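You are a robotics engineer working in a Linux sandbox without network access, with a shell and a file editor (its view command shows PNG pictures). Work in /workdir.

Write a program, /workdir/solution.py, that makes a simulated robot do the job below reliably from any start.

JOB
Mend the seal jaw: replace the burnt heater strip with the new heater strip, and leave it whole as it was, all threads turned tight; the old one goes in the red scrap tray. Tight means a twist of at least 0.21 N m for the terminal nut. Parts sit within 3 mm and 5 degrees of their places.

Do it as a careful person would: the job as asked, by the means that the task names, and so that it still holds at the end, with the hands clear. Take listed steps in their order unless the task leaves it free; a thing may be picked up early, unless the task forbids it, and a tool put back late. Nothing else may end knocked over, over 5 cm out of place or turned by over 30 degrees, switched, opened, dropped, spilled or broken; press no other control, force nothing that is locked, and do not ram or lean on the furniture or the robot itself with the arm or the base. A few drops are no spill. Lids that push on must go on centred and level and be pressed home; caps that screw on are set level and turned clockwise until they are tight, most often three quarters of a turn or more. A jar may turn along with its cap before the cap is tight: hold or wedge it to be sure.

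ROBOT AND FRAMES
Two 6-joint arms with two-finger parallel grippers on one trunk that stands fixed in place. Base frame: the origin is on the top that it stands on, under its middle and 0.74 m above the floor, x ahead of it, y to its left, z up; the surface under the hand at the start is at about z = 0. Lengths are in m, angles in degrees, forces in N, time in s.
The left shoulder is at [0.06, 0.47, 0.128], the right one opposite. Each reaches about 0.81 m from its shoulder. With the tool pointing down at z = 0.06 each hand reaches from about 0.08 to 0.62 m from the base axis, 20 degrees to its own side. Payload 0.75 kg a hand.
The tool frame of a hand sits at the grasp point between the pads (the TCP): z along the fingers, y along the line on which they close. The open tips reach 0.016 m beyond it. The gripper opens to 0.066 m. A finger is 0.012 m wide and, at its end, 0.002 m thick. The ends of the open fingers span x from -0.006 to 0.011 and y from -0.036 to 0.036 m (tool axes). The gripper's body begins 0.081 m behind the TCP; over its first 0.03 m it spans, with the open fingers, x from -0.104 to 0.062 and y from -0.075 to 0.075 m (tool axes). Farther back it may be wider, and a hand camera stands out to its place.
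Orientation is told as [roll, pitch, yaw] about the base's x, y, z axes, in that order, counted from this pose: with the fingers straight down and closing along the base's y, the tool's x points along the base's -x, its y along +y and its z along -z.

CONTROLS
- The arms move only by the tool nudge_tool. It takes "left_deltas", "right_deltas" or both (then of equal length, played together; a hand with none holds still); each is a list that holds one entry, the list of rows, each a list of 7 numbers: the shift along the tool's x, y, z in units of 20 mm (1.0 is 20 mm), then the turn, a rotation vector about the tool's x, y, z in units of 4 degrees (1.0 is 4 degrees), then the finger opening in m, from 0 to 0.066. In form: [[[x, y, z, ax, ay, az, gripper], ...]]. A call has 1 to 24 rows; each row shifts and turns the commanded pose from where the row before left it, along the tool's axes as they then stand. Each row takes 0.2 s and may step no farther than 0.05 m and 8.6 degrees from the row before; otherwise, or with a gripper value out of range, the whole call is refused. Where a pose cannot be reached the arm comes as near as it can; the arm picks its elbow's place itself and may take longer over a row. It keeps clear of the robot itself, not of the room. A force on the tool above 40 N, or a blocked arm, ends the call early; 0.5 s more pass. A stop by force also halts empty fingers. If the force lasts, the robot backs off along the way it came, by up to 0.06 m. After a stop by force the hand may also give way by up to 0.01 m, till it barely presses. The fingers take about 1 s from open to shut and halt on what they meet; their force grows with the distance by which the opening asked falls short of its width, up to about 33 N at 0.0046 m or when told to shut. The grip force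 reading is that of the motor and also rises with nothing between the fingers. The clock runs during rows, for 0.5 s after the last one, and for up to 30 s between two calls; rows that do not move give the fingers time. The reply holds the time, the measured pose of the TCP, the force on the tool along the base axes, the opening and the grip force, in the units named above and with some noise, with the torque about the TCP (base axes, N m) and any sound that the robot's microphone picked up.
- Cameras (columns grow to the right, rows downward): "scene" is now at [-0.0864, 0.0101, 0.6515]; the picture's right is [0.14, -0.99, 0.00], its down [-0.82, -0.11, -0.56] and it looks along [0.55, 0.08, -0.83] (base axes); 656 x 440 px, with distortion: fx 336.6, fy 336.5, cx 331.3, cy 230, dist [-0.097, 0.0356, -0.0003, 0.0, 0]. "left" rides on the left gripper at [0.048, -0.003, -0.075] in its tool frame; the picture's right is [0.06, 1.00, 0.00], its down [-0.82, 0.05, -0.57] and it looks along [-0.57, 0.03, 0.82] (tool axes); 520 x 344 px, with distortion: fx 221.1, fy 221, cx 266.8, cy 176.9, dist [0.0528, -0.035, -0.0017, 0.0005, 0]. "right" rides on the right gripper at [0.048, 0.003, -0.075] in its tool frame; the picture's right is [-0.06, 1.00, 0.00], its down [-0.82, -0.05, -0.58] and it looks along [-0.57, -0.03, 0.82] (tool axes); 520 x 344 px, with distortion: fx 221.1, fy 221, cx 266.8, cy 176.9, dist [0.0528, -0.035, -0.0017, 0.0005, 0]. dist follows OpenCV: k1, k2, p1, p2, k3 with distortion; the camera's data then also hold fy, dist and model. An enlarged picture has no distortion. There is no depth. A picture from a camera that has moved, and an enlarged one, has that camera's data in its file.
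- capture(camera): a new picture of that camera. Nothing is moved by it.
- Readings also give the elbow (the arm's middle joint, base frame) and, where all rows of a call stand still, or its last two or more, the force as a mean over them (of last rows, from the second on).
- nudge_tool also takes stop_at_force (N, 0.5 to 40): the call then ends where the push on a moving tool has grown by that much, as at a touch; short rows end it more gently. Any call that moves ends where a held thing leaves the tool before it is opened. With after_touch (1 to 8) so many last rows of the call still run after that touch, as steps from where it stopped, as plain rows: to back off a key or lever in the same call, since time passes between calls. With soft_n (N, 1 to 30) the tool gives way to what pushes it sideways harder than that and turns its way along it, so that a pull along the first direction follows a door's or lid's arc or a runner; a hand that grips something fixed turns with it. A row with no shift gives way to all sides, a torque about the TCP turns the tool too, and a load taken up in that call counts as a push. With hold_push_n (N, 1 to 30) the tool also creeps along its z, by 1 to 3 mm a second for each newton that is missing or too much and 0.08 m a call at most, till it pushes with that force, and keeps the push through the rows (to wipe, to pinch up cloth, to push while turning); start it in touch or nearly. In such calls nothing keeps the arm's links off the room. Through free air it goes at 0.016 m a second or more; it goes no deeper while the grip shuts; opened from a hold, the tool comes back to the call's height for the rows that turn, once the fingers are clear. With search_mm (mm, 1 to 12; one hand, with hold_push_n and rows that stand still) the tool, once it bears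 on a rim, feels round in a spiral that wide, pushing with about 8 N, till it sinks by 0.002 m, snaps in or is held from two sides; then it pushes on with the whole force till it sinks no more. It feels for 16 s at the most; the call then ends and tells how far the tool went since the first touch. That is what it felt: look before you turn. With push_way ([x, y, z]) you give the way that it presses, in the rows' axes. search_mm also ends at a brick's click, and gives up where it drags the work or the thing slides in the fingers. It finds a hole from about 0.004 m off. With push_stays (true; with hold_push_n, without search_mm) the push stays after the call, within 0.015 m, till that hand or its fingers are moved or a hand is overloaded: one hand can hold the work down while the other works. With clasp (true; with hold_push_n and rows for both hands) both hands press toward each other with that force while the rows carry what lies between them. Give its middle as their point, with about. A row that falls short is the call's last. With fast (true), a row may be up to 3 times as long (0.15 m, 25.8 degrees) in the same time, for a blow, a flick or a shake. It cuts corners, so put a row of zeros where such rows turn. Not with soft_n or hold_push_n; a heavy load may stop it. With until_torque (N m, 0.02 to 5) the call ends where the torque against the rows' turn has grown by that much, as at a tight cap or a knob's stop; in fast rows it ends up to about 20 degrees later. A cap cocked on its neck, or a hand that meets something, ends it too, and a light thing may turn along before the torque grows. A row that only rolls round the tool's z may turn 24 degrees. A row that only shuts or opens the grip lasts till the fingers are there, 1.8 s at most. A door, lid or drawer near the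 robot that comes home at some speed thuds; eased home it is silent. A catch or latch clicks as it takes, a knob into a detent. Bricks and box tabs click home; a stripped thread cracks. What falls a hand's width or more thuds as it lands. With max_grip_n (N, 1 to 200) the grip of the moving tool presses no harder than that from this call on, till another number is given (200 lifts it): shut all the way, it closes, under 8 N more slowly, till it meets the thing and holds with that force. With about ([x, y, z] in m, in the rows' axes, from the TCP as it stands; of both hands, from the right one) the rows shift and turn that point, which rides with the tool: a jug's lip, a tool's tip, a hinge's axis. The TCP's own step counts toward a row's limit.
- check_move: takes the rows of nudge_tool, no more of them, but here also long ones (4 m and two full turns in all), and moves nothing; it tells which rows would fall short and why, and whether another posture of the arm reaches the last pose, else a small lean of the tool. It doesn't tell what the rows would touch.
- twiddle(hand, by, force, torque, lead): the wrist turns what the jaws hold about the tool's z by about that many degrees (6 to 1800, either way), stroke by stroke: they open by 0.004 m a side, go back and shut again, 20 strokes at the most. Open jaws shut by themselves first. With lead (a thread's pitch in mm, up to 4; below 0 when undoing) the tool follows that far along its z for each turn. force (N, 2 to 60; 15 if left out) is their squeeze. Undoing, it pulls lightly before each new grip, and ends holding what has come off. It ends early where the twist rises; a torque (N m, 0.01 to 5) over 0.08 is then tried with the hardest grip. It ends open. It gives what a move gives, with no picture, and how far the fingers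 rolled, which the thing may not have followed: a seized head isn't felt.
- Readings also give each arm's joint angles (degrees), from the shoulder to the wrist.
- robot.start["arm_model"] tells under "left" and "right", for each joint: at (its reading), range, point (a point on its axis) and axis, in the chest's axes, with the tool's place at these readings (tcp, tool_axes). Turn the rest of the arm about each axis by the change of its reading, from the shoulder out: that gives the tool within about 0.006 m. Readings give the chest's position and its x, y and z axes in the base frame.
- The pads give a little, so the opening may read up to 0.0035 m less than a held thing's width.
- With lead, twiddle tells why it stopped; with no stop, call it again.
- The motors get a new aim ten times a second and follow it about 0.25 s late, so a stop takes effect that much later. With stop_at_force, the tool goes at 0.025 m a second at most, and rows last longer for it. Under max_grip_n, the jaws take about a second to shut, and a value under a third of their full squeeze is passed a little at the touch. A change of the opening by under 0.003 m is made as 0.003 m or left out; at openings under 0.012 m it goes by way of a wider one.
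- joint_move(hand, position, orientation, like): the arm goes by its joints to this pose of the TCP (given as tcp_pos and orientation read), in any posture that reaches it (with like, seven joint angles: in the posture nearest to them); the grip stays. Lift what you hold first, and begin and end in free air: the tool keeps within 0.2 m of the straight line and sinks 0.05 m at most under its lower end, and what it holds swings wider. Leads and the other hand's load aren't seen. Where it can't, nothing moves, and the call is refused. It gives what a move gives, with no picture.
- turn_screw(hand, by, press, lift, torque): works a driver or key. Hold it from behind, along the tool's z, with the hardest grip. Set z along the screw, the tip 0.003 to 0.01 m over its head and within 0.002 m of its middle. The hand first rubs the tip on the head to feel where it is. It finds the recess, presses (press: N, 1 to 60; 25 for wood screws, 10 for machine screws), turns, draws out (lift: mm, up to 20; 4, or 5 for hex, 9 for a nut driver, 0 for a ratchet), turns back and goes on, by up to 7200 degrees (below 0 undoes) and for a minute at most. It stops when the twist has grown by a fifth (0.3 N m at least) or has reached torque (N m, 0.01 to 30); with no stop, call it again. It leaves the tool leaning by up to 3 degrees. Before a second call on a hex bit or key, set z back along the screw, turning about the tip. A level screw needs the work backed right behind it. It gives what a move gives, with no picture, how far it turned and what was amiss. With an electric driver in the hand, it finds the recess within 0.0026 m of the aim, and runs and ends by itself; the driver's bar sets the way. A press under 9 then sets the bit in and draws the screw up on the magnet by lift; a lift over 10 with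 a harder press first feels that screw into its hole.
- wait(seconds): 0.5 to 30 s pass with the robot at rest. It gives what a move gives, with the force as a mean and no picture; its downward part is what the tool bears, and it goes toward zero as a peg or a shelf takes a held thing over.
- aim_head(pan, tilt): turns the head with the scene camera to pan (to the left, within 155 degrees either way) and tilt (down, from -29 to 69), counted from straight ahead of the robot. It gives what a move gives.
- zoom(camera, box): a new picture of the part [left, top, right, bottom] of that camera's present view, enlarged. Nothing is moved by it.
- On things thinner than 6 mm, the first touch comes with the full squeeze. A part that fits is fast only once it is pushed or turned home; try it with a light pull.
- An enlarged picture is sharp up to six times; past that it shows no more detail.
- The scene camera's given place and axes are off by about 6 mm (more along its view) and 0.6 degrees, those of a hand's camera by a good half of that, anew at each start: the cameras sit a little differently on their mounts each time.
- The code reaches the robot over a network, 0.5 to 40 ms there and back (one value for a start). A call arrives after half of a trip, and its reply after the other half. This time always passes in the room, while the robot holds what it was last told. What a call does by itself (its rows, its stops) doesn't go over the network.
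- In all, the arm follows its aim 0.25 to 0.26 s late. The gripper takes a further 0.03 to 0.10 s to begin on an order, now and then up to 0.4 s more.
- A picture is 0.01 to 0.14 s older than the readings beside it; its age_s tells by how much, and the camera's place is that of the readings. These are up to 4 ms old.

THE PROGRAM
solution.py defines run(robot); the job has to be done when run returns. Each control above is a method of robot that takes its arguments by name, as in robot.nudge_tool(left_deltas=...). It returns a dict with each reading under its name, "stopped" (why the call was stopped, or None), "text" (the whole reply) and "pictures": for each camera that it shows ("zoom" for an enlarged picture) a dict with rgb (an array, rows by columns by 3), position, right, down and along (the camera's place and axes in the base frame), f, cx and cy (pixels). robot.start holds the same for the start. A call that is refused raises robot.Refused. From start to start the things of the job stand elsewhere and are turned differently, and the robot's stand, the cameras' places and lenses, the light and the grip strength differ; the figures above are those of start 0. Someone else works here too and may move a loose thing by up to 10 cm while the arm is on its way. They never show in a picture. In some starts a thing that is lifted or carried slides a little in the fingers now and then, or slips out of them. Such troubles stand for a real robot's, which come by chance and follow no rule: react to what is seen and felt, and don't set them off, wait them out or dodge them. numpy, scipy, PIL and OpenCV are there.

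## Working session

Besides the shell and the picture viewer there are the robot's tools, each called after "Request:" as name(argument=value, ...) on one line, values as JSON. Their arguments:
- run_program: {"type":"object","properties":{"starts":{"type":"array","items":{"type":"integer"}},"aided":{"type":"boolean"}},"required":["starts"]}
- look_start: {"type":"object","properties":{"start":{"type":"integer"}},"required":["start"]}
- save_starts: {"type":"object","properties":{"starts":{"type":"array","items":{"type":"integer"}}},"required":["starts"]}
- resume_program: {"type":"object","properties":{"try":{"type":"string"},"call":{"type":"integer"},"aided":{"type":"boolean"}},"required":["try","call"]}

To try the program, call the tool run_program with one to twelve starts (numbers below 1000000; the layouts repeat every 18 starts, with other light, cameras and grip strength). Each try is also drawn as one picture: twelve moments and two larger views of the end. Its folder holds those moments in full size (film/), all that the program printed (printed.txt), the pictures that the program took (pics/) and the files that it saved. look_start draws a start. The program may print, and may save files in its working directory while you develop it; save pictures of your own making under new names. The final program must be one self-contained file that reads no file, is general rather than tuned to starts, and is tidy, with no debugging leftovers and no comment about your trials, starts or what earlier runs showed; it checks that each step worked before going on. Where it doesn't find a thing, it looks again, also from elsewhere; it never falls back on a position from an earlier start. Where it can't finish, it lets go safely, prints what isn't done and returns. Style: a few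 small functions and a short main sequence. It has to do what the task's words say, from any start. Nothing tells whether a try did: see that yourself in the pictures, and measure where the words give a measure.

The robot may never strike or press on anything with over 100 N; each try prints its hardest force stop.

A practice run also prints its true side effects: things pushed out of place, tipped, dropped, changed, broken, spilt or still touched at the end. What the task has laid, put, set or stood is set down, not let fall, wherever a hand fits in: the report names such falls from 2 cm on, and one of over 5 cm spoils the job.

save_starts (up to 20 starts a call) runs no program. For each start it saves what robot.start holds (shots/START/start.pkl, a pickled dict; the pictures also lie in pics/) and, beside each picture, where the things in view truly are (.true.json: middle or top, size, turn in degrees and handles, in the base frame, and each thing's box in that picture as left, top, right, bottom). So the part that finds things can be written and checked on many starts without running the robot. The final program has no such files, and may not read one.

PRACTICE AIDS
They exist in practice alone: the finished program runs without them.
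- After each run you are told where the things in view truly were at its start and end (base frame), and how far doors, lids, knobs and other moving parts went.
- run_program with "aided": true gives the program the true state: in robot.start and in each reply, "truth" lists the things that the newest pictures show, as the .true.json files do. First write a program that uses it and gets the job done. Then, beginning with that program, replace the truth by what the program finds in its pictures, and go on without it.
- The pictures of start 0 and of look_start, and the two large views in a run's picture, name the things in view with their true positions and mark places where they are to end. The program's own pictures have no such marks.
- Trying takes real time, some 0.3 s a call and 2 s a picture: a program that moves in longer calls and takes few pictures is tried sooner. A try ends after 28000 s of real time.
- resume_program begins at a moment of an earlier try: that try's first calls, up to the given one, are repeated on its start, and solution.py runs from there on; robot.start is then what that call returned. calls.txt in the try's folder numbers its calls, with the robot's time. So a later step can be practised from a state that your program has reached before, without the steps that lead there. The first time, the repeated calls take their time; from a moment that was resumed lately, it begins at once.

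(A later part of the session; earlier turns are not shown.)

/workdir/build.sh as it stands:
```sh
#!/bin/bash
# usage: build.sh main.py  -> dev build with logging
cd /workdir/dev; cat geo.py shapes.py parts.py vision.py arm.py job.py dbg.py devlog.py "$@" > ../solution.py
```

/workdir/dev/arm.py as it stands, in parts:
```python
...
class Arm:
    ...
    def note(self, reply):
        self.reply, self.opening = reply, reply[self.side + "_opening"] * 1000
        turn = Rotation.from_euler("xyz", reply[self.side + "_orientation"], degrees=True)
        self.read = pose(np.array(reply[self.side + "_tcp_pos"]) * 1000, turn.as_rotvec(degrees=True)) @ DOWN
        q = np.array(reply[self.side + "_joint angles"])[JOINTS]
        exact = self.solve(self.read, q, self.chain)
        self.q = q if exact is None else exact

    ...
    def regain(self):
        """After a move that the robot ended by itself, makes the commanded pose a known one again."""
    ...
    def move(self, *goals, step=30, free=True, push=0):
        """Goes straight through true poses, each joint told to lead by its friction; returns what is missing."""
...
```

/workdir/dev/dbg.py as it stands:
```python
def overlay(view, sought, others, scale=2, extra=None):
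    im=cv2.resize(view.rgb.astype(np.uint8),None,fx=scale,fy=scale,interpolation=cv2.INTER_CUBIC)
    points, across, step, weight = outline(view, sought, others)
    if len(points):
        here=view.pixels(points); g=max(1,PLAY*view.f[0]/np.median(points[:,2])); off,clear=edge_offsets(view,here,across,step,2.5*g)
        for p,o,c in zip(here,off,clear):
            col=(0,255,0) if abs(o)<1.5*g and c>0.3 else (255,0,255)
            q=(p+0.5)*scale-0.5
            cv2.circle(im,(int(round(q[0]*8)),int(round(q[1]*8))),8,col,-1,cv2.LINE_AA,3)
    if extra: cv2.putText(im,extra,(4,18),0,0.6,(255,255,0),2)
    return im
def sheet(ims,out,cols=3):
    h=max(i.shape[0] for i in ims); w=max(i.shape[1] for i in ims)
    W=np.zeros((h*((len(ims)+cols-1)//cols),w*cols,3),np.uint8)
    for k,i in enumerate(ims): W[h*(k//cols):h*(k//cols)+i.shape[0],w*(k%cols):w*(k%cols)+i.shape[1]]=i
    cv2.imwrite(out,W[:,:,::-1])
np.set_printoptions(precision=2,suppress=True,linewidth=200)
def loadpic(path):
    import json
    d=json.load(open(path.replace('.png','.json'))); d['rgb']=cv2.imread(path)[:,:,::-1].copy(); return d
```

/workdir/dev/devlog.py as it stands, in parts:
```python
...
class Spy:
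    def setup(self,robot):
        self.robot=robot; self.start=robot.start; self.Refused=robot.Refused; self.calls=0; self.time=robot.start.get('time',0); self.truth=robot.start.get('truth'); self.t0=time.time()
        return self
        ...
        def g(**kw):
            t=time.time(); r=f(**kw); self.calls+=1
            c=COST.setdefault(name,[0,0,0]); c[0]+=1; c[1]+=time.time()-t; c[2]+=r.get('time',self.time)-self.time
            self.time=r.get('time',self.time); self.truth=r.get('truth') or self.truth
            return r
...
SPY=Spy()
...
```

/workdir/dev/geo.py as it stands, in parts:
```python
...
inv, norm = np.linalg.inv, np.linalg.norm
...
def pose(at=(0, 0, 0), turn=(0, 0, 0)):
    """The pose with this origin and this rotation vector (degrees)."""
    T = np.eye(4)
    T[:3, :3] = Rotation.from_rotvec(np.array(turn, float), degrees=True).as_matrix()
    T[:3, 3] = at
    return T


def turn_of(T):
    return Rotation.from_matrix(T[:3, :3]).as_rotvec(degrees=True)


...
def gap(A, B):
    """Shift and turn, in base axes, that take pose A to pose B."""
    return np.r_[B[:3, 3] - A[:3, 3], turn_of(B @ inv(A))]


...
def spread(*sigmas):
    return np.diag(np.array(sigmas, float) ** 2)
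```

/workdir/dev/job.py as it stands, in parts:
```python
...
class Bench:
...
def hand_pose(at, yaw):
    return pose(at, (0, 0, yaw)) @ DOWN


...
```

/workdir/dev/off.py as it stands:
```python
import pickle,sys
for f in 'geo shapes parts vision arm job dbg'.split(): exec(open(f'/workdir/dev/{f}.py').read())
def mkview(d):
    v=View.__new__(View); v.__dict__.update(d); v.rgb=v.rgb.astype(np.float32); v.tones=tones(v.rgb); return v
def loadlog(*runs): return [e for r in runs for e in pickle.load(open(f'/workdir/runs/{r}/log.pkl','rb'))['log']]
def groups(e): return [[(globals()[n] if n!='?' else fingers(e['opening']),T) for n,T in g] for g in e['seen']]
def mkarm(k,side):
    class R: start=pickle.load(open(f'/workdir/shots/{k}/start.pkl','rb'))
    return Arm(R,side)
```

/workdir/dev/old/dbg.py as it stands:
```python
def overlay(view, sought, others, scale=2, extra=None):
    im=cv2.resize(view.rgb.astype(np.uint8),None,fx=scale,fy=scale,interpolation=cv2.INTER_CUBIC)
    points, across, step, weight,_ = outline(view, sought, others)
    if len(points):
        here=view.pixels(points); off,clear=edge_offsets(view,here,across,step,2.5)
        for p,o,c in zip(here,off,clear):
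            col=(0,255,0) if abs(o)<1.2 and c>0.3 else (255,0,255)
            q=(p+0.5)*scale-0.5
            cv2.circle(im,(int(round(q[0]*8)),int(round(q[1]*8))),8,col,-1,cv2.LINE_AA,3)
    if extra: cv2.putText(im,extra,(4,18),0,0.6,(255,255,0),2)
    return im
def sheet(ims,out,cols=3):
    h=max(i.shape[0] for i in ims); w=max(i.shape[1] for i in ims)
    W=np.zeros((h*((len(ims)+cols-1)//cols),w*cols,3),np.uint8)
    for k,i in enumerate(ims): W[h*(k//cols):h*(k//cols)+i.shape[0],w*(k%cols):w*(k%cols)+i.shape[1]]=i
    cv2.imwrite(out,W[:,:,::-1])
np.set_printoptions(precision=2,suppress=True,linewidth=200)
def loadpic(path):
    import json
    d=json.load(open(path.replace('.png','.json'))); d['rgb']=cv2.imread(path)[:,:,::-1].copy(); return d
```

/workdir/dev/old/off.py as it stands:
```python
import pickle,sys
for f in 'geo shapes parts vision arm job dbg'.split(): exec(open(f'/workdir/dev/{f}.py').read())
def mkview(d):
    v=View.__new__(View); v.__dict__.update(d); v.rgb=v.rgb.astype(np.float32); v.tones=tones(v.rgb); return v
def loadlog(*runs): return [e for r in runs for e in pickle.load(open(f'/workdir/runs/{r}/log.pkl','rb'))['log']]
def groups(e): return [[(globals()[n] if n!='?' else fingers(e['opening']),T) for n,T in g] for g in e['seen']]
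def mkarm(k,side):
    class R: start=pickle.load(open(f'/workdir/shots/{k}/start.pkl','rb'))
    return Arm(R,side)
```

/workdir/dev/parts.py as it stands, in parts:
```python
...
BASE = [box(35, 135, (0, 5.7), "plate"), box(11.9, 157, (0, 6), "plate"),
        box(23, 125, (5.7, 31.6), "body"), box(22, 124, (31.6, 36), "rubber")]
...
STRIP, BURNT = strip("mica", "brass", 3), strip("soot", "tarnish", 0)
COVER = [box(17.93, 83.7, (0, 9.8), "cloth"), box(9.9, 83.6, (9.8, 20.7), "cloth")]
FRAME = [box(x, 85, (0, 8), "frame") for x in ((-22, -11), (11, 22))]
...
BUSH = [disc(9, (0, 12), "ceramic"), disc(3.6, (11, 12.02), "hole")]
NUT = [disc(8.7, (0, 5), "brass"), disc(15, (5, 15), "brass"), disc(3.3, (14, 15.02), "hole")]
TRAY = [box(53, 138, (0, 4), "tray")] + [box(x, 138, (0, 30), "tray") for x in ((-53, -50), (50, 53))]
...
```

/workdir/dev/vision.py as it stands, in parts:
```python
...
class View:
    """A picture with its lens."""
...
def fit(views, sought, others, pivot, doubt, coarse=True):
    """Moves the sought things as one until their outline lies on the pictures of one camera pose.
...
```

```bash
cd /workdir/dev; cat > t25.py <<'E'
exec(open('off.py').read())
import glob,os
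for r in sorted(glob.glob('../runs/028_*')):
    run=os.path.basename(r); print(run); last=None
    for e in loadlog(run):
        names=[n for n,T in e['seen'][0]]
        if e['tag']=='scene' or len(names)>1 or names[0] not in('COVER','STRIP','FRAME','BUSH'): continue
        w=dict(STRIP=14,BURNT=14,COVER=19.4,FRAME=44,BUSH=17.6,NUT=29.7,TRAY=0)[names[0]]
        if e['opening']>w+1 or e['call']==last or e['call']<290: continue
        last=e['call']
        if (e['tool']@e['mount']@e['pivot'])[2,3]<80: continue
        views=[mkview(v) for v in e['views']]; g=groups(e)
        x,share,left=fit(views,g[0],g[1],e['pivot'],spread(2,1.5,1.5,1,0.5,1.0 if names[0]!='BUSH' else .01))
        P=e['mount']@e['pivot']@pose(x[:3],x[3:])
        # fingers
        hand=inv(e['mount'])
        print('  ',e['call'],e['side'],names[0],round(share,2),'in hand',P[:3,3],'x',x,'sd',np.sqrt(np.diag(left))[[0,4,5]])
E
python3 t25.py
```

```text
028_start0
   311 left STRIP 0.98 in hand [ 0.84 -0.   17.03] x [-0.    0.4   0.96  0.19  0.01  0.21] sd [0.05 0.44 0.04]
   346 left COVER 0.82 in hand [ 0.47 -0.1  29.36] x [-0.1  -1.04 -0.19 -0.46  0.07  0.3 ] sd [0.1  0.41 0.08]
   385 left FRAME 0.86 in hand [ 1.   -0.   22.26] x [-0.   -0.36 -3.71  0.06  0.01  0.17] sd [0.04 0.35 0.04]
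   417 right BUSH 0.92 in hand [-1.39 -1.32 18.21] x [ 1.18  1.67  1.03 -0.05  0.1   0.  ] sd [0.18 0.49 0.01]
   444 left BUSH 0.92 in hand [-0.99  0.06 17.37] x [ 0.06 -0.69  0.37  0.23 -0.   -0.  ] sd [0.19 0.49 0.01]
028_start12
   291 right STRIP 0.92 in hand [ 0.6  -0.06 16.41] x [ 0.06 -0.16 -0.03 -0.14  0.   -0.35] sd [0.04 0.45 0.05]
   327 left COVER 0.82 in hand [-0.48 -0.02 28.18] x [-0.02 -0.41 -0.03  0.07 -0.1   0.06] sd [0.11 0.41 0.09]
   367 left COVER 0.81 in hand [ 0.75  0.06 27.36] x [ 0.06  0.68  0.54  0.32 -0.19 -0.08] sd [0.11 0.41 0.1 ]
   384 left COVER 0.82 in hand [ 1.32 -0.09 27.19] x [-0.07  0.86  0.12  1.05  0.03  0.12] sd [0.11 0.4  0.09]
   421 left COVER 0.8 in hand [ 0.69  0.03 27.18] x [ 0.03  0.54  0.72  0.22 -0.17  0.11] sd [0.1  0.4  0.09]
   456 left COVER 0.82 in hand [ 0.85  0.06 27.59] x [ 0.06  0.72  0.34  0.32 -0.21  0.29] sd [0.1  0.4  0.09]
   490 left COVER 0.82 in hand [ 0.95  0.03 27.41] x [ 0.03  0.69  0.38  0.37 -0.16  0.11] sd [0.11 0.41 0.09]
   524 left COVER 0.81 in hand [ 0.56  0.04 27.59] x [ 0.04  0.52  0.41  0.19 -0.17  0.04] sd [0.11 0.4  0.09]
   556 left FRAME 0.94 in hand [ 0.73  0.04 16.64] x [ 0.04  0.42  0.1  -0.   -0.04  0.06] sd [0.04 0.35 0.04]
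   570 left FRAME 0.93 in hand [ 0.97  0.   16.77] x [ 0.16 -0.04 -0.44 -0.17  0.08 -0.11] sd [0.04 0.35 0.04]
   575 left FRAME 0.94 in hand [ 0.96  0.01 16.78] x [ 0.01 -0.01 -0.02 -0.01  0.06 -0.01] sd [0.04 0.35 0.04]
   628 right BUSH 1.0 in hand [-0.99 -0.06 18.61] x [ 0.06  0.48  0.08 -0.31 -0.01 -0.  ] sd [0.15 0.48 0.01]
   652 left BUSH 0.84 in hand [ 0.47  0.18 18.45] x [ 0.18  0.27  0.01  0.23  0.   -0.  ] sd [0.2  0.49 0.01]
028_start15
   388 right STRIP 0.97 in hand [ 0.12 -0.02 16.52] x [ 0.02 -0.42  0.37  0.01 -0.03  0.01] sd [0.04 0.44 0.04]
   426 right COVER 0.99 in hand [ 0.61  0.06 27.55] x [-0.06 -0.71  0.65 -0.12  0.02  0.18] sd [0.08 0.41 0.07]
   461 right COVER 0.99 in hand [ 0.21  0.02 27.85] x [-0.02 -0.48  0.06  0.08  0.01  0.  ] sd [0.08 0.41 0.07]
   499 right COVER 1.0 in hand [-0.05  0.01 27.01] x [-0.01 -0.42  0.21  0.08  0.02 -0.15] sd [0.08 0.4  0.06]
   537 right COVER 0.99 in hand [-0.15 -0.01 26.69] x [ 0.01 -0.23  0.28  0.27  0.   -0.13] sd [0.08 0.4  0.06]
   571 right COVER 0.99 in hand [ 0.53 -0.05 28.18] x [ 0.05 -0.72  0.22  0.02 -0.05 -0.2 ] sd [0.08 0.41 0.07]
   608 right COVER 0.99 in hand [ 0.49  0.02 27.53] x [-0.02 -0.54  0.01 -0.04 -0.02  0.15] sd [0.08 0.41 0.07]
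   645 right FRAME 0.97 in hand [-0.25  0.05 17.55] x [-0.05 -0.01 -0.1   0.09  0.06  0.  ] sd [0.03 0.34 0.03]
   682 right BUSH 1.0 in hand [ 1.17 -0.05 18.24] x [ 0.05 -0.59 -0.13 -0.3   0.   -0.  ] sd [0.17 0.49 0.01]
   708 left BUSH 0.91 in hand [-0.49  0.05 17.62] x [ 0.05  0.25  0.24  0.2   0.   -0.  ] sd [0.17 0.49 0.01]
028_start16
   315 right STRIP 0.98 in hand [ 0.34 -0.03 16.23] x [ 0.03 -0.31  0.05 -0.01 -0.08  0.42] sd [0.04 0.44 0.04]
   347 right COVER 1.0 in hand [-0.14  0.03 28.68] x [-0.03  0.58  0.16  0.03  0.06 -0.12] sd [0.08 0.4  0.07]
   382 right FRAME 0.93 in hand [-0.63 -0.02 16.51] x [ 0.02  0.4  -0.45  0.03 -0.03 -0.06] sd [0.03 0.33 0.04]
   414 right BUSH 1.0 in hand [-0.49 -0.1  18.35] x [ 0.1   0.67  0.01 -0.36  0.01  0.  ] sd [0.16 0.49 0.01]
   439 left BUSH 0.98 in hand [-0.14  0.09 18.01] x [ 0.09  0.07 -0.02  0.27 -0.   -0.  ] sd [0.17 0.49 0.01]
028_start3
   366 right STRIP 0.99 in hand [ 0.35 -0.12 16.54] x [ 0.12  0.18  0.06 -0.37 -0.09 -0.39] sd [0.05 0.45 0.05]
   404 right COVER 1.0 in hand [-0.14  0.05 28.09] x [-0.05 -0.1  -0.54  0.32 -0.02 -0.18] sd [0.09 0.41 0.09]
   440 right FRAME 0.97 in hand [ 0.18  0.05 17.57] x [-0.05  0.07 -0.12  0.28  0.19 -0.23] sd [0.04 0.37 0.04]
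   474 right BUSH 1.0 in hand [-0.09 -0.14 17.92] x [ 0.14  0.34  0.3  -0.32  0.02 -0.  ] sd [0.17 0.49 0.01]
   499 right BUSH 0.99 in hand [-0.76 -0.15 17.1 ] x [ 0.15  0.22  0.25 -0.27  0.01 -0.  ] sd [0.17 0.49 0.01]
028_start4
   316 right STRIP 0.97 in hand [ 1.75 -0.1  16.27] x [ 0.1  -0.26 -0.16 -0.56 -0.12  0.18] sd [0.05 0.45 0.05]
   353 right COVER 1.0 in hand [ 0.66 -0.11 28.42] x [ 0.11 -0.95 -0.08 -0.17 -0.1   0.03] sd [0.2  0.4  0.17]
   388 right COVER 0.99 in hand [ 0.97 -0.13 27.85] x [ 0.13 -1.25  0.14 -0.14 -0.16  0.07] sd [0.18 0.4  0.16]
   423 right FRAME 0.84 in hand [ 0.57 -0.06 16.6 ] x [ 0.06 -0.6  -0.14 -0.25 -0.21 -0.07] sd [0.04 0.36 0.05]
   456 right BUSH 1.0 in hand [ 0.73 -0.03 18.41] x [ 0.03 -0.88  0.35 -0.41 -0.02 -0.  ] sd [0.15 0.49 0.01]
   485 left BUSH 0.87 in hand [ 1.28 -0.06 18.  ] x [-0.06  1.23  0.02  0.23 -0.01 -0.  ] sd [0.19 0.49 0.01]
```

```bash
cd /workdir; sed -n '/^fetch cover/,/^== 5[0-9][0-9].*put_on cover/p' runs/028_start12/notes.txt | sed -n '/== 3[0-2][0-9]/,$p' | cut -c1-170 | sed -n '30,75p'
```

```text
  [370] t=483.9 BASE+STRIP share 1.00 x [ 0.21  0.01 -0.03  0.02 -0.08  0.03] sd [0.21 0.56 0.59 0.35 0.3  0.13]
held [ 0.54  0.04 27.4 ] [ -0.34   0.27 -89.92]
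above [-0.21 -0.23 -0.81  0.07  0.03 -0.13]
   feel [ 0.28  0.46 -0.97  0.16 -0.05 -0.11]
  [375] t=488.8 COVER share 0.66 x [-0.05 -0.08  0.09  0.15 -0.02  0.01] sd [0.08 0.78 0.47 0.44 0.19 0.1 ]
  [375] t=488.8 COVER share 0.66 x [-0.04 -0.58 -0.02  0.33 -0.02  0.03] sd [0.09 1.29 0.55 0.6  0.19 0.11]
   straight [ 0.83 -1.25  3.75 -0.35 -0.13 -0.04]
   feel [ 0.82 -1.26  3.77 -0.45 -0.23 -0.05]
   search [14.36  0.67  3.56 -0.97  0.28 -0.96]
lift [ 0.44 -0.51  0.84 -0.06  0.03 -0.14] 19.0
  [384] t=507.2 COVER share 0.81 x [-0.04  0.55 -0.    1.1  -0.    0.12] sd [0.08 0.72 0.33 0.33 0.19 0.09]
  [384] t=507.2 COVER share 0.82 x [-0.07  0.84  0.18  1.12 -0.    0.13] sd [0.08 1.06 0.36 0.42 0.19 0.09]
  [387] t=507.2 BASE+STRIP share 1.00 x [ 0.25  0.04 -0.02  0.02 -0.05  0.04] sd [0.25 0.77 0.84 0.37 0.32 0.14]
held [ 1.01 -0.06 27.31] [ -1.33   1.24 -90.04]
above [-0.71 -0.13  0.16  0.02  0.02  0.1 ]
   feel [ 0.25  0.22 -1.75  0.03  0.25  0.01]
  [395] t=515.8 COVER share 0.67 x [-0.04 -0.1   0.03  0.07  0.01 -0.  ] sd [0.08 0.78 0.48 0.44 0.19 0.1 ]
  [395] t=515.8 COVER share 0.64 x [-0.03 -0.52 -0.01  0.24  0.02 -0.  ] sd [0.09 1.29 0.61 0.63 0.19 0.11]
   feel [-0.31 -0.36  0.33 -0.09 -0.13 -0.02]
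  [399] t=517.9 COVER share 0.83 x [-0.04 -0.09 -0.28  0.18  0.01  0.1 ] sd [0.1  0.75 0.66 0.57 0.19 0.11]
  [399] t=517.9 COVER share 0.83 x [-0.04 -0.43 -0.44  0.24  0.01  0.13] sd [0.13 1.16 1.03 0.99 0.19 0.14]
  [404] t=521.0 BASE+STRIP share 0.94 x [-0.14  0.12 -0.1   0.02 -0.11 -0.03] sd [0.07 0.46 0.26 0.17 0.12 0.04]
  [404] t=521.0 COVER share 0.92 x [ 1.08 -0.62 -0.14  0.01  0.   -0.02] sd [0.07 0.39 0.25 0.1  0.1  0.09]
seated [ 1.07 -0.62 -0.14  0.01  0.   -0.02]
fetch cover left [ -0.  -0. -90.]
  [408] t=523.7 BASE+STRIP+COVER share 0.95 x [-0.12  0.06  0.2  -0.04 -0.05 -0.  ] sd [0.04 0.29 0.23 0.15 0.09 0.03]
  [412] t=525.7 BASE+STRIP+COVER share 0.93 x [-0.09 -0.2  -0.11  0.03 -0.    0.03] sd [0.04 0.32 0.18 0.14 0.09 0.04]
shut cover 19.0 [ 0.15  0.   27.89] [-1.11 -0.31  0.1 ]
lift [ 0.23 -0.5   1.58 -0.18 -0.15  0.14] 19.0
  [421] t=535.5 COVER share 0.83 x [ 0.02  0.36  0.64  0.24 -0.04  0.1 ] sd [0.08 0.71 0.33 0.34 0.19 0.09]
  [421] t=535.5 COVER share 0.82 x [-0.01  0.87  0.82  0.15 -0.03  0.09] sd [0.09 1.05 0.37 0.43 0.19 0.09]
  [424] t=535.5 BASE+STRIP share 1.00 x [ 0.02  0.   -0.    0.01 -0.01  0.01] sd [0.19 0.5  0.52 0.34 0.28 0.12]
held [ 0.52  0.02 27.26] [ -0.22   0.16 -90.1 ]
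above [-0.53  0.94 -1.15  0.11  0.05 -0.05]
   feel [-0.16 -0.17 -2.22  0.1   0.08 -0.13]
  [432] t=544.1 COVER share 0.66 x [-0.05 -0.14  0.    0.06 -0.01 -0.02] sd [0.09 0.81 0.49 0.46 0.19 0.11]
  [432] t=544.1 COVER share 0.70 x [-0.03 -0.91 -0.11  0.35 -0.01  0.04] sd [0.09 1.48 0.57 0.65 0.19 0.12]
   feel [ 0.18 -0.4   0.84 -0.22 -0.2  -0.07]
  [436] t=546.3 COVER share 0.65 x [-0.02  0.13 -0.06  0.25 -0.   -0.01] sd [0.09 0.84 0.48 0.44 0.19 0.11]
  [436] t=546.3 COVER share 0.66 x [-0.02  0.24 -0.01  0.24 -0.   -0.01] sd [0.09 1.74 0.63 0.7  0.19 0.12]
  [441] t=549.4 BASE+STRIP share 0.95 x [ 0.12  0.19 -0.01  0.01 -0.02  0.  ] sd [0.07 0.46 0.27 0.17 0.12 0.04]
  [441] t=549.4 COVER share 0.94 x [ 1.2  -0.84 -0.09  0.01  0.   -0.13] sd [0.07 0.38 0.26 0.1  0.1  0.09]
seated [ 1.2  -0.84 -0.09  0.01  0.   -0.13]
== 441 t=549.4 put_on cover [('seal cover', [0.201, 0.049, 0.047], -90.0, 0)]
fetch cover left [ -0.  -0. -90.]
  [445] t=551.9 BASE+STRIP+COVER share 0.96 x [ 0.37 -0.01  0.06 -0.05  0.01 -0.  ] sd [0.04 0.29 0.24 0.15 0.09 0.04]
```

```bash
cd /workdir/dev; cat > t26.py <<'E'
exec(open('off.py').read())
import glob,os
ims=[]
for run in ('028_start12','028_start15','028_start3','028_start4'):
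    print(run); last=None
    for e in loadlog(run):
        names=[n for n,T in e['seen'][0]]
        if e['tag']=='scene' or names!=['COVER'] or e['opening']>21 or e['call']==last or e['call']<290: continue
        last=e['call']
        z=(e['tool']@e['mount']@e['pivot'])[2,3]
        views=[mkview(v) for v in e['views']]; g=groups(e)
        jaw=[(s,T) for s,T in g[1] if s is BASE or s is STRIP]; oth=[(s,T) for s,T in g[1] if not(s is BASE or s is STRIP)]+[(COVER,e['M']@g[0][0][1])]
        J=jaw[0][1]@pose((0,0,36))
        x,share,left=fit(views,jaw,oth,J,spread(2,2,1,0.3,0.3,0.5))
        C=inv(J@pose(x[:3],x[3:]))@e['M']@g[0][0][1]
        C0=inv(J)@e['M']@g[0][0][1]
        print('  ',e['call'],e['side'],'z',round(z),'share',round(share,2),'jaw x',x,'believed',C0[:3,3],'seen',C[:3,3],turn_of(C)[1])
        if run=='028_start12' and e['call'] in(421,432,436): ims+=[overlay(v,[(s,J@pose(x[:3],x[3:])@inv(J)@T) for s,T in jaw],oth,1) for v in views[:3]]
sheet(ims,'/workdir/pics/m.png',3)
E
python3 t26.py
```

```text
028_start12
   327 left z 85 share 1.0 jaw x [ 0.53  0.   -0.02  0.01 -0.01  0.15] believed [-0.19  1.03 49.47] seen [-0.72  1.04 49.49] -0.16540640497931003
   338 left z 40 share 0.94 jaw x [-0.97 -1.    0.03 -0.09 -0.25 -0.18] believed [ 1.06 -1.29  3.89] seen [ 2.05 -0.29  3.86] 0.29706092154021646
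   345 left z 36 share 0.93 jaw x [-1.27 -0.27  0.03 -0.06 -0.42 -0.17] believed [-3.24  1.51 -0.23] seen [-1.98  1.77 -0.25] -0.5567719366847005
   367 left z 88 share 1.0 jaw x [ 0.21  0.   -0.01  0.   -0.    0.08] believed [ 1.46  0.3  52.2 ] seen [ 1.26  0.3  52.21] -0.05022104830590355
   375 left z 40 share 0.97 jaw x [-0.31  0.84  0.08 -0.02 -0.16 -0.03] believed [ 1.18 -0.05  4.12] seen [ 1.5  -0.89  4.04] 0.0036953805087409776
   384 left z 86 share 1.0 jaw x [ 0.2   0.   -0.01  0.   -0.    0.08] believed [ 1.68  1.15 50.38] seen [ 1.48  1.15 50.39] 0.03588984557547832
   395 left z 39 share 0.96 jaw x [-0.35  0.13 -0.1   0.05 -0.04 -0.01] believed [ 1.1  -0.54  3.12] seen [ 1.45 -0.66  3.21] 0.15595523318935275
   399 left z 36 share 0.91 jaw x [-0.21  0.22 -0.11  0.03 -0.03 -0.03] believed [ 0.77 -1.04 -0.08] seen [ 0.98 -1.26  0.03] -0.1555764270046719
   421 left z 87 share 1.0 jaw x [-0.08  0.    0.    0.    0.    0.07] believed [ 0.98  0.4  51.15] seen [ 1.06  0.4  51.15] -0.11778501204872062
   432 left z 39 share 0.95 jaw x [ 0.09  0.19  0.07  0.04 -0.04  0.02] believed [ 0.95 -0.81  2.7 ] seen [ 0.86 -1.    2.62] -0.05687515498037678
   436 left z 37 share 0.94 jaw x [ 0.02  0.02  0.04  0.03 -0.03  0.02] believed [ 1.31 -2.    0.52] seen [ 1.28 -2.01  0.48] -0.2523048306100308
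   456 left z 87 share 1.0 jaw x [-0.25  0.    0.01  0.    0.    0.04] believed [ 1.23 -0.01 51.13] seen [ 1.48 -0.   51.12] -0.1435072202329004
   465 left z 39 share 0.95 jaw x [-0.23  0.05  0.19  0.01 -0.04  0.  ] believed [ 1.25 -0.38  3.01] seen [ 1.48 -0.43  2.82] -0.10986088850981662
   469 left z 36 share 0.94 jaw x [-0.27  0.1   0.13  0.03 -0.03  0.01] believed [ 1.13 -0.55  0.24] seen [ 1.4  -0.65  0.11] -0.205027177504163
   490 left z 87 share 1.0 jaw x [-0.11  0.    0.    0.    0.    0.07] believed [ 0.34  0.04 51.63] seen [ 0.44  0.04 51.63] 0.03500427215056588
   499 left z 39 share 0.95 jaw x [-0.15  0.52 -0.07  0.04 -0.03  0.04] believed [ 0.98 -1.12  2.91] seen [ 1.13 -1.64  2.98] -0.08810707655308032
   503 left z 36 share 0.93 jaw x [-0.22  0.35  0.01  0.04  0.02  0.01] believed [ 0.85 -0.96 -0.03] seen [ 1.06 -1.31 -0.05] -0.25984555862482345
   524 left z 88 share 1.0 jaw x [ 0.01  0.   -0.    0.   -0.    0.05] believed [ 1.76 -0.82 52.34] seen [ 1.75 -0.82 52.34] -0.15515903693777566
   532 left z 39 share 0.95 jaw x [-0.08  0.15 -0.01  0.02 -0.02  0.02] believed [ 0.93 -0.72  2.72] seen [ 1.01 -0.87  2.73] -0.1339721836801196
   536 left z 37 share 0.95 jaw x [-0.01 -0.01 -0.03  0.01 -0.03  0.02] believed [ 1.26 -1.55  0.65] seen [ 1.27 -1.54  0.68] -0.25825936841627656
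028_start15
   426 right z 88 share 1.0 jaw x [ 0.15 -0.   -0.01  0.   -0.    0.07] believed [-0.03 -1.61 52.68] seen [-0.18 -1.61 52.69] 0.2984742471245142
   437 right z 37 share 0.98 jaw x [ 0.6   0.34 -0.08  0.03  0.32 -0.09] believed [ 0.61 -0.13  1.04] seen [ 0.01 -0.47  1.12] -0.1957025517371946
   441 right z 36 share 0.98 jaw x [ 0.38  0.19 -0.01  0.    0.27 -0.12] believed [1.3  1.16 0.32] seen [0.92 0.97 0.34] -0.4208752331261921
   461 right z 87 share 1.0 jaw x [ 0.02 -0.   -0.    0.   -0.    0.07] believed [ 0.65  1.1  51.  ] seen [ 0.63  1.1  51.  ] 0.03567577039568718
   471 right z 39 share 0.98 jaw x [ 0.47  0.52  0.17  0.04  0.09 -0.01] believed [ 0.87 -0.24  3.05] seen [ 0.39 -0.77  2.88] 0.009052130139833539
   475 right z 36 share 0.94 jaw x [ 0.39  0.31  0.03 -0.01  0.15 -0.02] believed [1.36 1.45 0.17] seen [0.97 1.14 0.14] -0.23664082772433762
   499 right z 87 share 1.0 jaw x [-0.09  0.    0.    0.    0.    0.02] believed [ 0.63  0.51 50.74] seen [ 0.72  0.51 50.74] -0.03867548045983362
   509 right z 39 share 0.94 jaw x [-0.02  0.1   0.52 -0.04  0.12  0.  ] believed [0.92 0.67 3.  ] seen [0.93 0.57 2.48] 0.0005672377490504668
   514 right z 36 share 0.91 jaw x [ 0.1   0.51 -0.06 -0.02  0.08 -0.02] believed [0.97 0.79 0.12] seen [0.87 0.28 0.18] -0.07105569699047722
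   537 right z 88 share 1.0 jaw x [ 0.06 -0.   -0.    0.   -0.    0.07] believed [ 0.43  0.2  52.63] seen [ 0.37  0.2  52.63] 0.19252938639941636
   546 right z 38 share 0.97 jaw x [ 0.18  0.41 -0.18 -0.04  0.1  -0.01] believed [0.84 1.46 1.81] seen [0.66 1.05 1.99] 0.042349667041894815
   550 right z 37 share 0.95 jaw x [ 0.12  0.15 -0.12 -0.02  0.08 -0.02] believed [1.57 2.23 1.11] seen [1.44 2.08 1.23] -0.19739031728818204
   571 right z 87 share 1.0 jaw x [-0.19 -0.    0.01  0.01  0.    0.09] believed [ 2.21  0.69 51.37] seen [ 2.4   0.69 51.36] -0.08511399417411188
   582 right z 37 share 0.97 jaw x [-0.2   0.02  0.02 -0.    0.06  0.  ] believed [-0.22 -0.48  1.35] seen [-0.03 -0.5   1.33] 0.17408575928131853
   586 right z 37 share 0.94 jaw x [ 0.08  0.13 -0.08 -0.01  0.05 -0.01] believed [1.09 1.19 0.92] seen [1.01 1.06 1.  ] -0.10978996902922372
   608 right z 86 share 1.0 jaw x [ 0.13  0.   -0.01 -0.   -0.   -0.01] believed [ 1.85  1.14 50.17] seen [ 1.72  1.14 50.17] 0.1012682001156039
   619 right z 39 share 0.98 jaw x [-0.15  0.31 -0.3  -0.01  0.06 -0.01] believed [ 0.25 -1.03  2.76] seen [ 0.4  -1.33  3.06] 0.18192597375842567
   623 right z 36 share 0.95 jaw x [ 0.15  0.28 -0.15 -0.02  0.09 -0.01] believed [ 0.68 -0.43  0.11] seen [ 0.53 -0.71  0.26] 0.008866487867589522
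028_start3
   404 right z 87 share 1.0 jaw x [-0.05 -0.    0.    0.    0.    0.03] believed [-1.18 -0.2  50.69] seen [-1.13 -0.2  50.69] 0.09821186725903575
   414 right z 39 share 0.99 jaw x [ 0.78  0.26  0.13  0.02  0.25 -0.06] believed [-0.82 -0.69  2.89] seen [-1.6  -0.95  2.76] -0.15422304820611415
   418 right z 36 share 0.98 jaw x [ 1.02  0.12  0.14  0.06  0.28 -0.08] believed [0.43 1.16 0.14] seen [-0.59  1.05  0.  ] -0.36380471271113746
028_start4
   353 right z 86 share 0.0 jaw x [0. 0. 0. 0. 0. 0.] believed [ 0.37 -0.72 50.22] seen [ 0.37 -0.72 50.22] 0.037795839399192024
   364 right z 38 share 0.97 jaw x [-0.42 -0.91  0.26  0.07 -0.26  0.13] believed [ 0.44 -0.26  1.82] seen [0.88 0.65 1.56] 0.3101750867473488
   368 right z 37 share 0.95 jaw x [-0.73 -0.7   0.07  0.01 -0.27  0.06] believed [0.94 0.58 0.27] seen [1.67 1.28 0.19] 0.1430385286030483
   388 right z 87 share 0.0 jaw x [0. 0. 0. 0. 0. 0.] believed [ 0.86  0.23 51.59] seen [ 0.86  0.23 51.59] -0.12186759732749236
   397 right z 38 share 0.96 jaw x [-0.3  -0.28  0.01  0.06 -0.36  0.03] believed [ 0.16 -1.14  2.2 ] seen [ 0.47 -0.86  2.19] 0.26382903216085796
   401 right z 36 share 0.95 jaw x [-0.4  -0.54 -0.11  0.1  -0.4   0.06] believed [ 0.59 -0.25  0.11] seen [0.99 0.29 0.21] 0.221964833675521
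```

```bash
cd /workdir; cat runs/028_start12/pics/000_left.json; echo; ls runs/028_start12/pics | head; head -c 1500 runs/028_start12/calls.txt; cat > dev/e24.py <<'E'
def run(robot):
    robot=SPY.setup(robot); bench=Bench(robot)
    print(robot.start['pictures']['left'].keys(), robot.start['pictures']['left'].get('age_s'))
    for arm in bench.arms:
        print('told_mount',arm.told_mount[:3,3],turn_of(arm.told_mount))
        arm.regain()
        for goal in (hand_pose((250,360*arm.sign,250),0),hand_pose((250,200*arm.sign,200),-90*arm.sign),hand_pose((250,100*arm.sign,150),-90*arm.sign),hand_pose((250,360*arm.sign,250),0)):
            arm.move(goal); read=arm.read
            for k in range(2):
                v=View(robot.capture(camera=arm.side)['pictures'][arm.side]); m=inv(read)@v.told
                print(arm.side,'mount now',m[:3,3],turn_of(m))
            arm.note(robot.wait(seconds=0.5)); print('   creep',gap(read,arm.read))
E
./build.sh e24.py
```

```text
{"position": [0.2764, 0.1364, 0.3162], "right": [-0.0533, 0.9985, 0.0118], "down": [0.8218, 0.0371, 0.5687], "along": [0.5674, 0.04, -0.8225], "f": 221.1, "cx": 266.8, "cy": 176.9, "fy": 221.0, "dist": [0.0528, -0.035, -0.0017, 0.0005, 0], "model": "radial", "age_s": 0.053}
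000_left.json
000_left.png
000_right.json
000_right.png
000_scene.json
000_scene.png
004_left.json
004_left.png
005_zoom.json
005_zoom.png
1 0.8 s joint_move
2 3.5 s nudge_tool
3 4.8 s nudge_tool
4 4.9 s capture
5 4.9 s zoom
6 5.9 s joint_move
7 8.8 s nudge_tool
8 10.1 s nudge_tool
9 10.2 s capture
10 10.2 s zoom
11 11.6 s aim_head
12 11.6 s capture
13 16.3 s zoom
14 18.0 s aim_head
15 18.0 s capture
16 22.3 s zoom
17 26.5 s zoom
18 30.8 s nudge_tool
19 30.8 s capture
20 30.8 s zoom
21 33.2 s nudge_tool
22 33.2 s capture
23 33.3 s zoom
24 35.4 s nudge_tool
25 36.8 s nudge_tool
26 39.1 s nudge_tool
27 42.8 s nudge_tool
28 44.7 s nudge_tool
29 48.4 s nudge_tool
30 50.5 s nudge_tool
31 54.0 s nudge_tool
32 55.9 s nudge_tool
33 59.4 s nudge_tool
34 61.3 s nudge_tool
35 64.8 s nudge_tool
36 66.7 s nudge_tool
37 70.2 s nudge_tool
38 72.1 s nudge_tool
39 75.6 s nudge_tool
40 77.6 s nudge_tool
41 81.2 s nudge_tool
42 83.1 s nudge_tool
43 87.1 s nudge_tool
44 89.0 s nudge_tool
45 92.5 s nudge_tool
46 94.5 s nudge_tool
47 98.2 s nudge_tool
48 100.2 s nudge_tool
49 103.7 s nudge_tool
50 105.6 s nudge_tool
51 109.2 s nudge_tool
52 111.1 s nudge_tool
53 112.4 s nudge_tool
54 113.7 s nudge_tool
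55 117.5 s nudge_tool
56 119.4 s nudge_tool
57 120.7 s nudge_tool
58 122.0 s nudge_tool
59 124.4 s nudge_tool
60 125.7 s nudge_tool
61 128.2 s nudge_tool
62 128.2 s capture
63 128.3 s zoom
64 131.0 s nudge_tool
65 132.1 s nudge_tool
66 133.7 s nudge_tool
67 133.7 s capture
68 133.7 s zoom
69 136.5 s nudge_tool
70 136.5 s capture
71 136.6 s zoom
72 138.8 s nudge_tool
73 138.8 s capture
74 138.9 s zoom
75 141.3 s nudge_tool
76 142.2 s nu
```

Request:
run_program(starts=[12,3], aided=true)

```text
start 12: the program ran to its end; ended at 35 s after 34 calls; force stops 0; side effects: none; picture: runs/029_start12/film.png
truly, at the start (base frame, m): new heater strip middle [0.347, -0.301, 0.005], turned -135.0 degrees; seal cover middle [0.2, 0.05, 0.047], turned -90.0 degrees; clamp frame middle [0.2, 0.05, 0.05], turned -90.0 degrees; terminal nut middle [0.2, 0.15, 0.073], turned -90.0 degrees; terminal nut middle [0.2, -0.05, 0.073], turned -90.0 degrees; red scrap tray top [0.31, 0.33, 0.004], turned -90.0 degrees; leaflet middle [0.556, 0.068, 0.133], turned -91.0 degrees; red scrap tray middle [0.31, 0.33, 0.015], turned -90.0 degrees
truly, at the end (base frame, m): new heater strip middle [0.347, -0.301, 0.005], turned -135.0 degrees; seal cover middle [0.2, 0.05, 0.047], turned -90.0 degrees; clamp frame middle [0.2, 0.05, 0.05], turned -90.0 degrees; ceramic bush middle [0.2, 0.15, 0.06], turned -90.0 degrees; terminal nut middle [0.2, 0.15, 0.073], turned -90.0 degrees; terminal nut middle [0.2, -0.05, 0.073], turned -90.0 degrees; red scrap tray top [0.31, 0.33, 0.004], turned -90.0 degrees; red scrap tray middle [0.31, 0.33, 0.015], turned -90.0 degrees; leaflet middle [0.556, 0.068, 0.133], turned -91.0 degrees
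dict_keys(['position', 'right', 'down', 'along', 'f', 'cx', 'cy', 'fy', 'dist', 'model', 'age_s', 'rgb']) 0.053
told_mount [ 47.76  -3.63 -74.75] [-28.12 -26.6   83.65]
left mount now [ 47.67  -3.82 -75.06] [-28.01 -26.54  83.7 ]
left mount now [ 47.67  -3.82 -75.06] [-28.01 -26.54  83.7 ]
   creep [0.  0.1 0.  0.  0.  0. ]
left mount now [ 47.2  -2.7 -74.9] [-28.23 -26.45  83.7 ]
left mount now [ 47.2  -2.7 -74.9] [-28.24 -26.45  83.7 ]
   creep [-0.2 -0.1  0.1  0.  -0.1 -0. ]
left mount now [ 46.89  -2.53 -74.8 ] [-28.11 -26.46  83.68]
left mount now [ 46.89  -2.53 -74.8 ] [-28.11 -26.46  83.68]
   creep [ 0.  -0.1  0.1  0.  -0.  -0. ]
left mount now [ 47.83  -3.78 -74.85] [-28.11 -26.53  83.63]
left mount now [ 47.83  -3.78 -74.85] [-28.11 -26.53  83.64]
   creep [ 0.1  0.2  0.  -0.  -0.  -0. ]
told_mount [ 48.21   2.26 -74.5 ] [-26.86 -28.63  90.23]
right mount now [ 48.6    2.39 -74.84] [-26.89 -28.64  90.23]
right mount now [ 48.6    2.39 -74.84] [-26.89 -28.64  90.23]
   creep [ 0.  -0.1  0.  -0.  -0.  -0. ]
right mount now [ 48.6    3.53 -74.89] [-26.76 -28.46  90.26]
right mount now [ 48.6    3.53 -74.89] [-26.77 -28.46  90.26]
   creep [-0.1  0.   0.1  0.   0.  -0. ]
right mount now [ 48.64   3.42 -74.62] [-26.75 -28.59  90.27]
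right mount now [ 48.64   3.42 -74.62] [-26.75 -28.59  90.27]
   creep [ 0.1  0.1  0.2  0.1 -0.  -0. ]
right mount now [ 48.61   2.28 -74.64] [-26.88 -28.61  90.23]
right mount now [ 48.61   2.28 -74.64] [-26.87 -28.61  90.23]
   creep [-0.4 -0.4  0.1 -0.1  0.1 -0. ]

start 3: the program ran to its end; ended at 34 s after 34 calls; force stops 0; side effects: none; picture: runs/029_start3/film.png
truly, at the start (base frame, m): new heater strip middle [0.213, -0.291, 0.005], turned 44.0 degrees; seal cover middle [0.2, -0.1, 0.047], turned -90.0 degrees; clamp frame middle [0.2, -0.1, 0.05], turned -90.0 degrees; terminal nut middle [0.2, 0.0, 0.073], turned -90.0 degrees; terminal nut middle [0.2, -0.2, 0.073], turned -90.0 degrees; red scrap tray top [0.31, 0.18, 0.004], turned -90.0 degrees; leaflet middle [0.522, -0.058, 0.133], turned -87.0 degrees; red scrap tray middle [0.31, 0.18, 0.015], turned -90.0 degrees
truly, at the end (base frame, m): new heater strip middle [0.213, -0.291, 0.005], turned 44.0 degrees; seal cover middle [0.2, -0.1, 0.047], turned -90.0 degrees; clamp frame middle [0.2, -0.1, 0.05], turned -90.0 degrees; ceramic bush middle [0.2, -0.2, 0.06], turned -90.0 degrees; terminal nut middle [0.2, 0.0, 0.073], turned -90.0 degrees; terminal nut middle [0.2, -0.2, 0.073], turned -90.0 degrees; burnt heater strip middle [0.2, -0.1, 0.041], turned -90.0 degrees; red scrap tray top [0.31, 0.18, 0.004], turned -90.0 degrees; red scrap tray middle [0.31, 0.18, 0.015], turned -90.0 degrees; leaflet middle [0.522, -0.058, 0.133], turned -87.0 degrees
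dict_keys(['position', 'right', 'down', 'along', 'f', 'cx', 'cy', 'fy', 'dist', 'model', 'age_s', 'rgb']) 0.086
told_mount [ 47.52  -3.53 -74.72] [-28.04 -26.42  83.71]
left mount now [ 47.58  -3.38 -74.77] [-28.03 -26.44  83.76]
left mount now [ 47.58  -3.38 -74.77] [-28.04 -26.44  83.76]
   creep [ 0.1  0.   0.   0.   0.  -0.1]
left mount now [ 47.09  -2.53 -74.54] [-28.04 -26.5   83.66]
left mount now [ 47.09  -2.53 -74.54] [-28.04 -26.5   83.66]
   creep [ 0.1 -0.1  0.2  0.   0.   0. ]
left mount now [ 47.1   -2.57 -74.59] [-28.08 -26.53  83.67]
left mount now [ 47.1   -2.57 -74.59] [-28.08 -26.53  83.67]
   creep [ 0.1  0.   0.2 -0.1  0.   0. ]
left mount now [ 47.77  -3.62 -74.93] [-28.02 -26.54  83.72]
left mount now [ 47.77  -3.62 -74.93] [-28.02 -26.54  83.72]
   creep [ 0.   0.1  0.   0.   0.  -0. ]
told_mount [ 48.08   2.58 -74.72] [-26.81 -28.5   90.31]
right mount now [ 48.29   2.32 -74.83] [-26.8  -28.58  90.32]
right mount now [ 48.29   2.32 -74.83] [-26.8  -28.58  90.32]
   creep [ 0.   0.  -0.1 -0.1  0.  -0. ]
right mount now [ 48.24   3.27 -74.73] [-26.92 -28.52  90.26]
right mount now [ 48.24   3.27 -74.73] [-26.92 -28.52  90.26]
   creep [ 0.   0.1  0.1  0.  -0.   0. ]
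right mount now [ 48.42   3.45 -74.82] [-26.9  -28.51  90.28]
right mount now [ 48.42   3.45 -74.82] [-26.9  -28.51  90.28]
   creep [ 0.1  0.1  0.1 -0.  -0.  -0. ]
right mount now [ 48.34   2.37 -74.75] [-26.79 -28.57  90.28]
right mount now [ 48.34   2.37 -74.75] [-26.79 -28.57  90.28]
   creep [ 0.1 -0.2  0.  -0.   0.   0. ]
```

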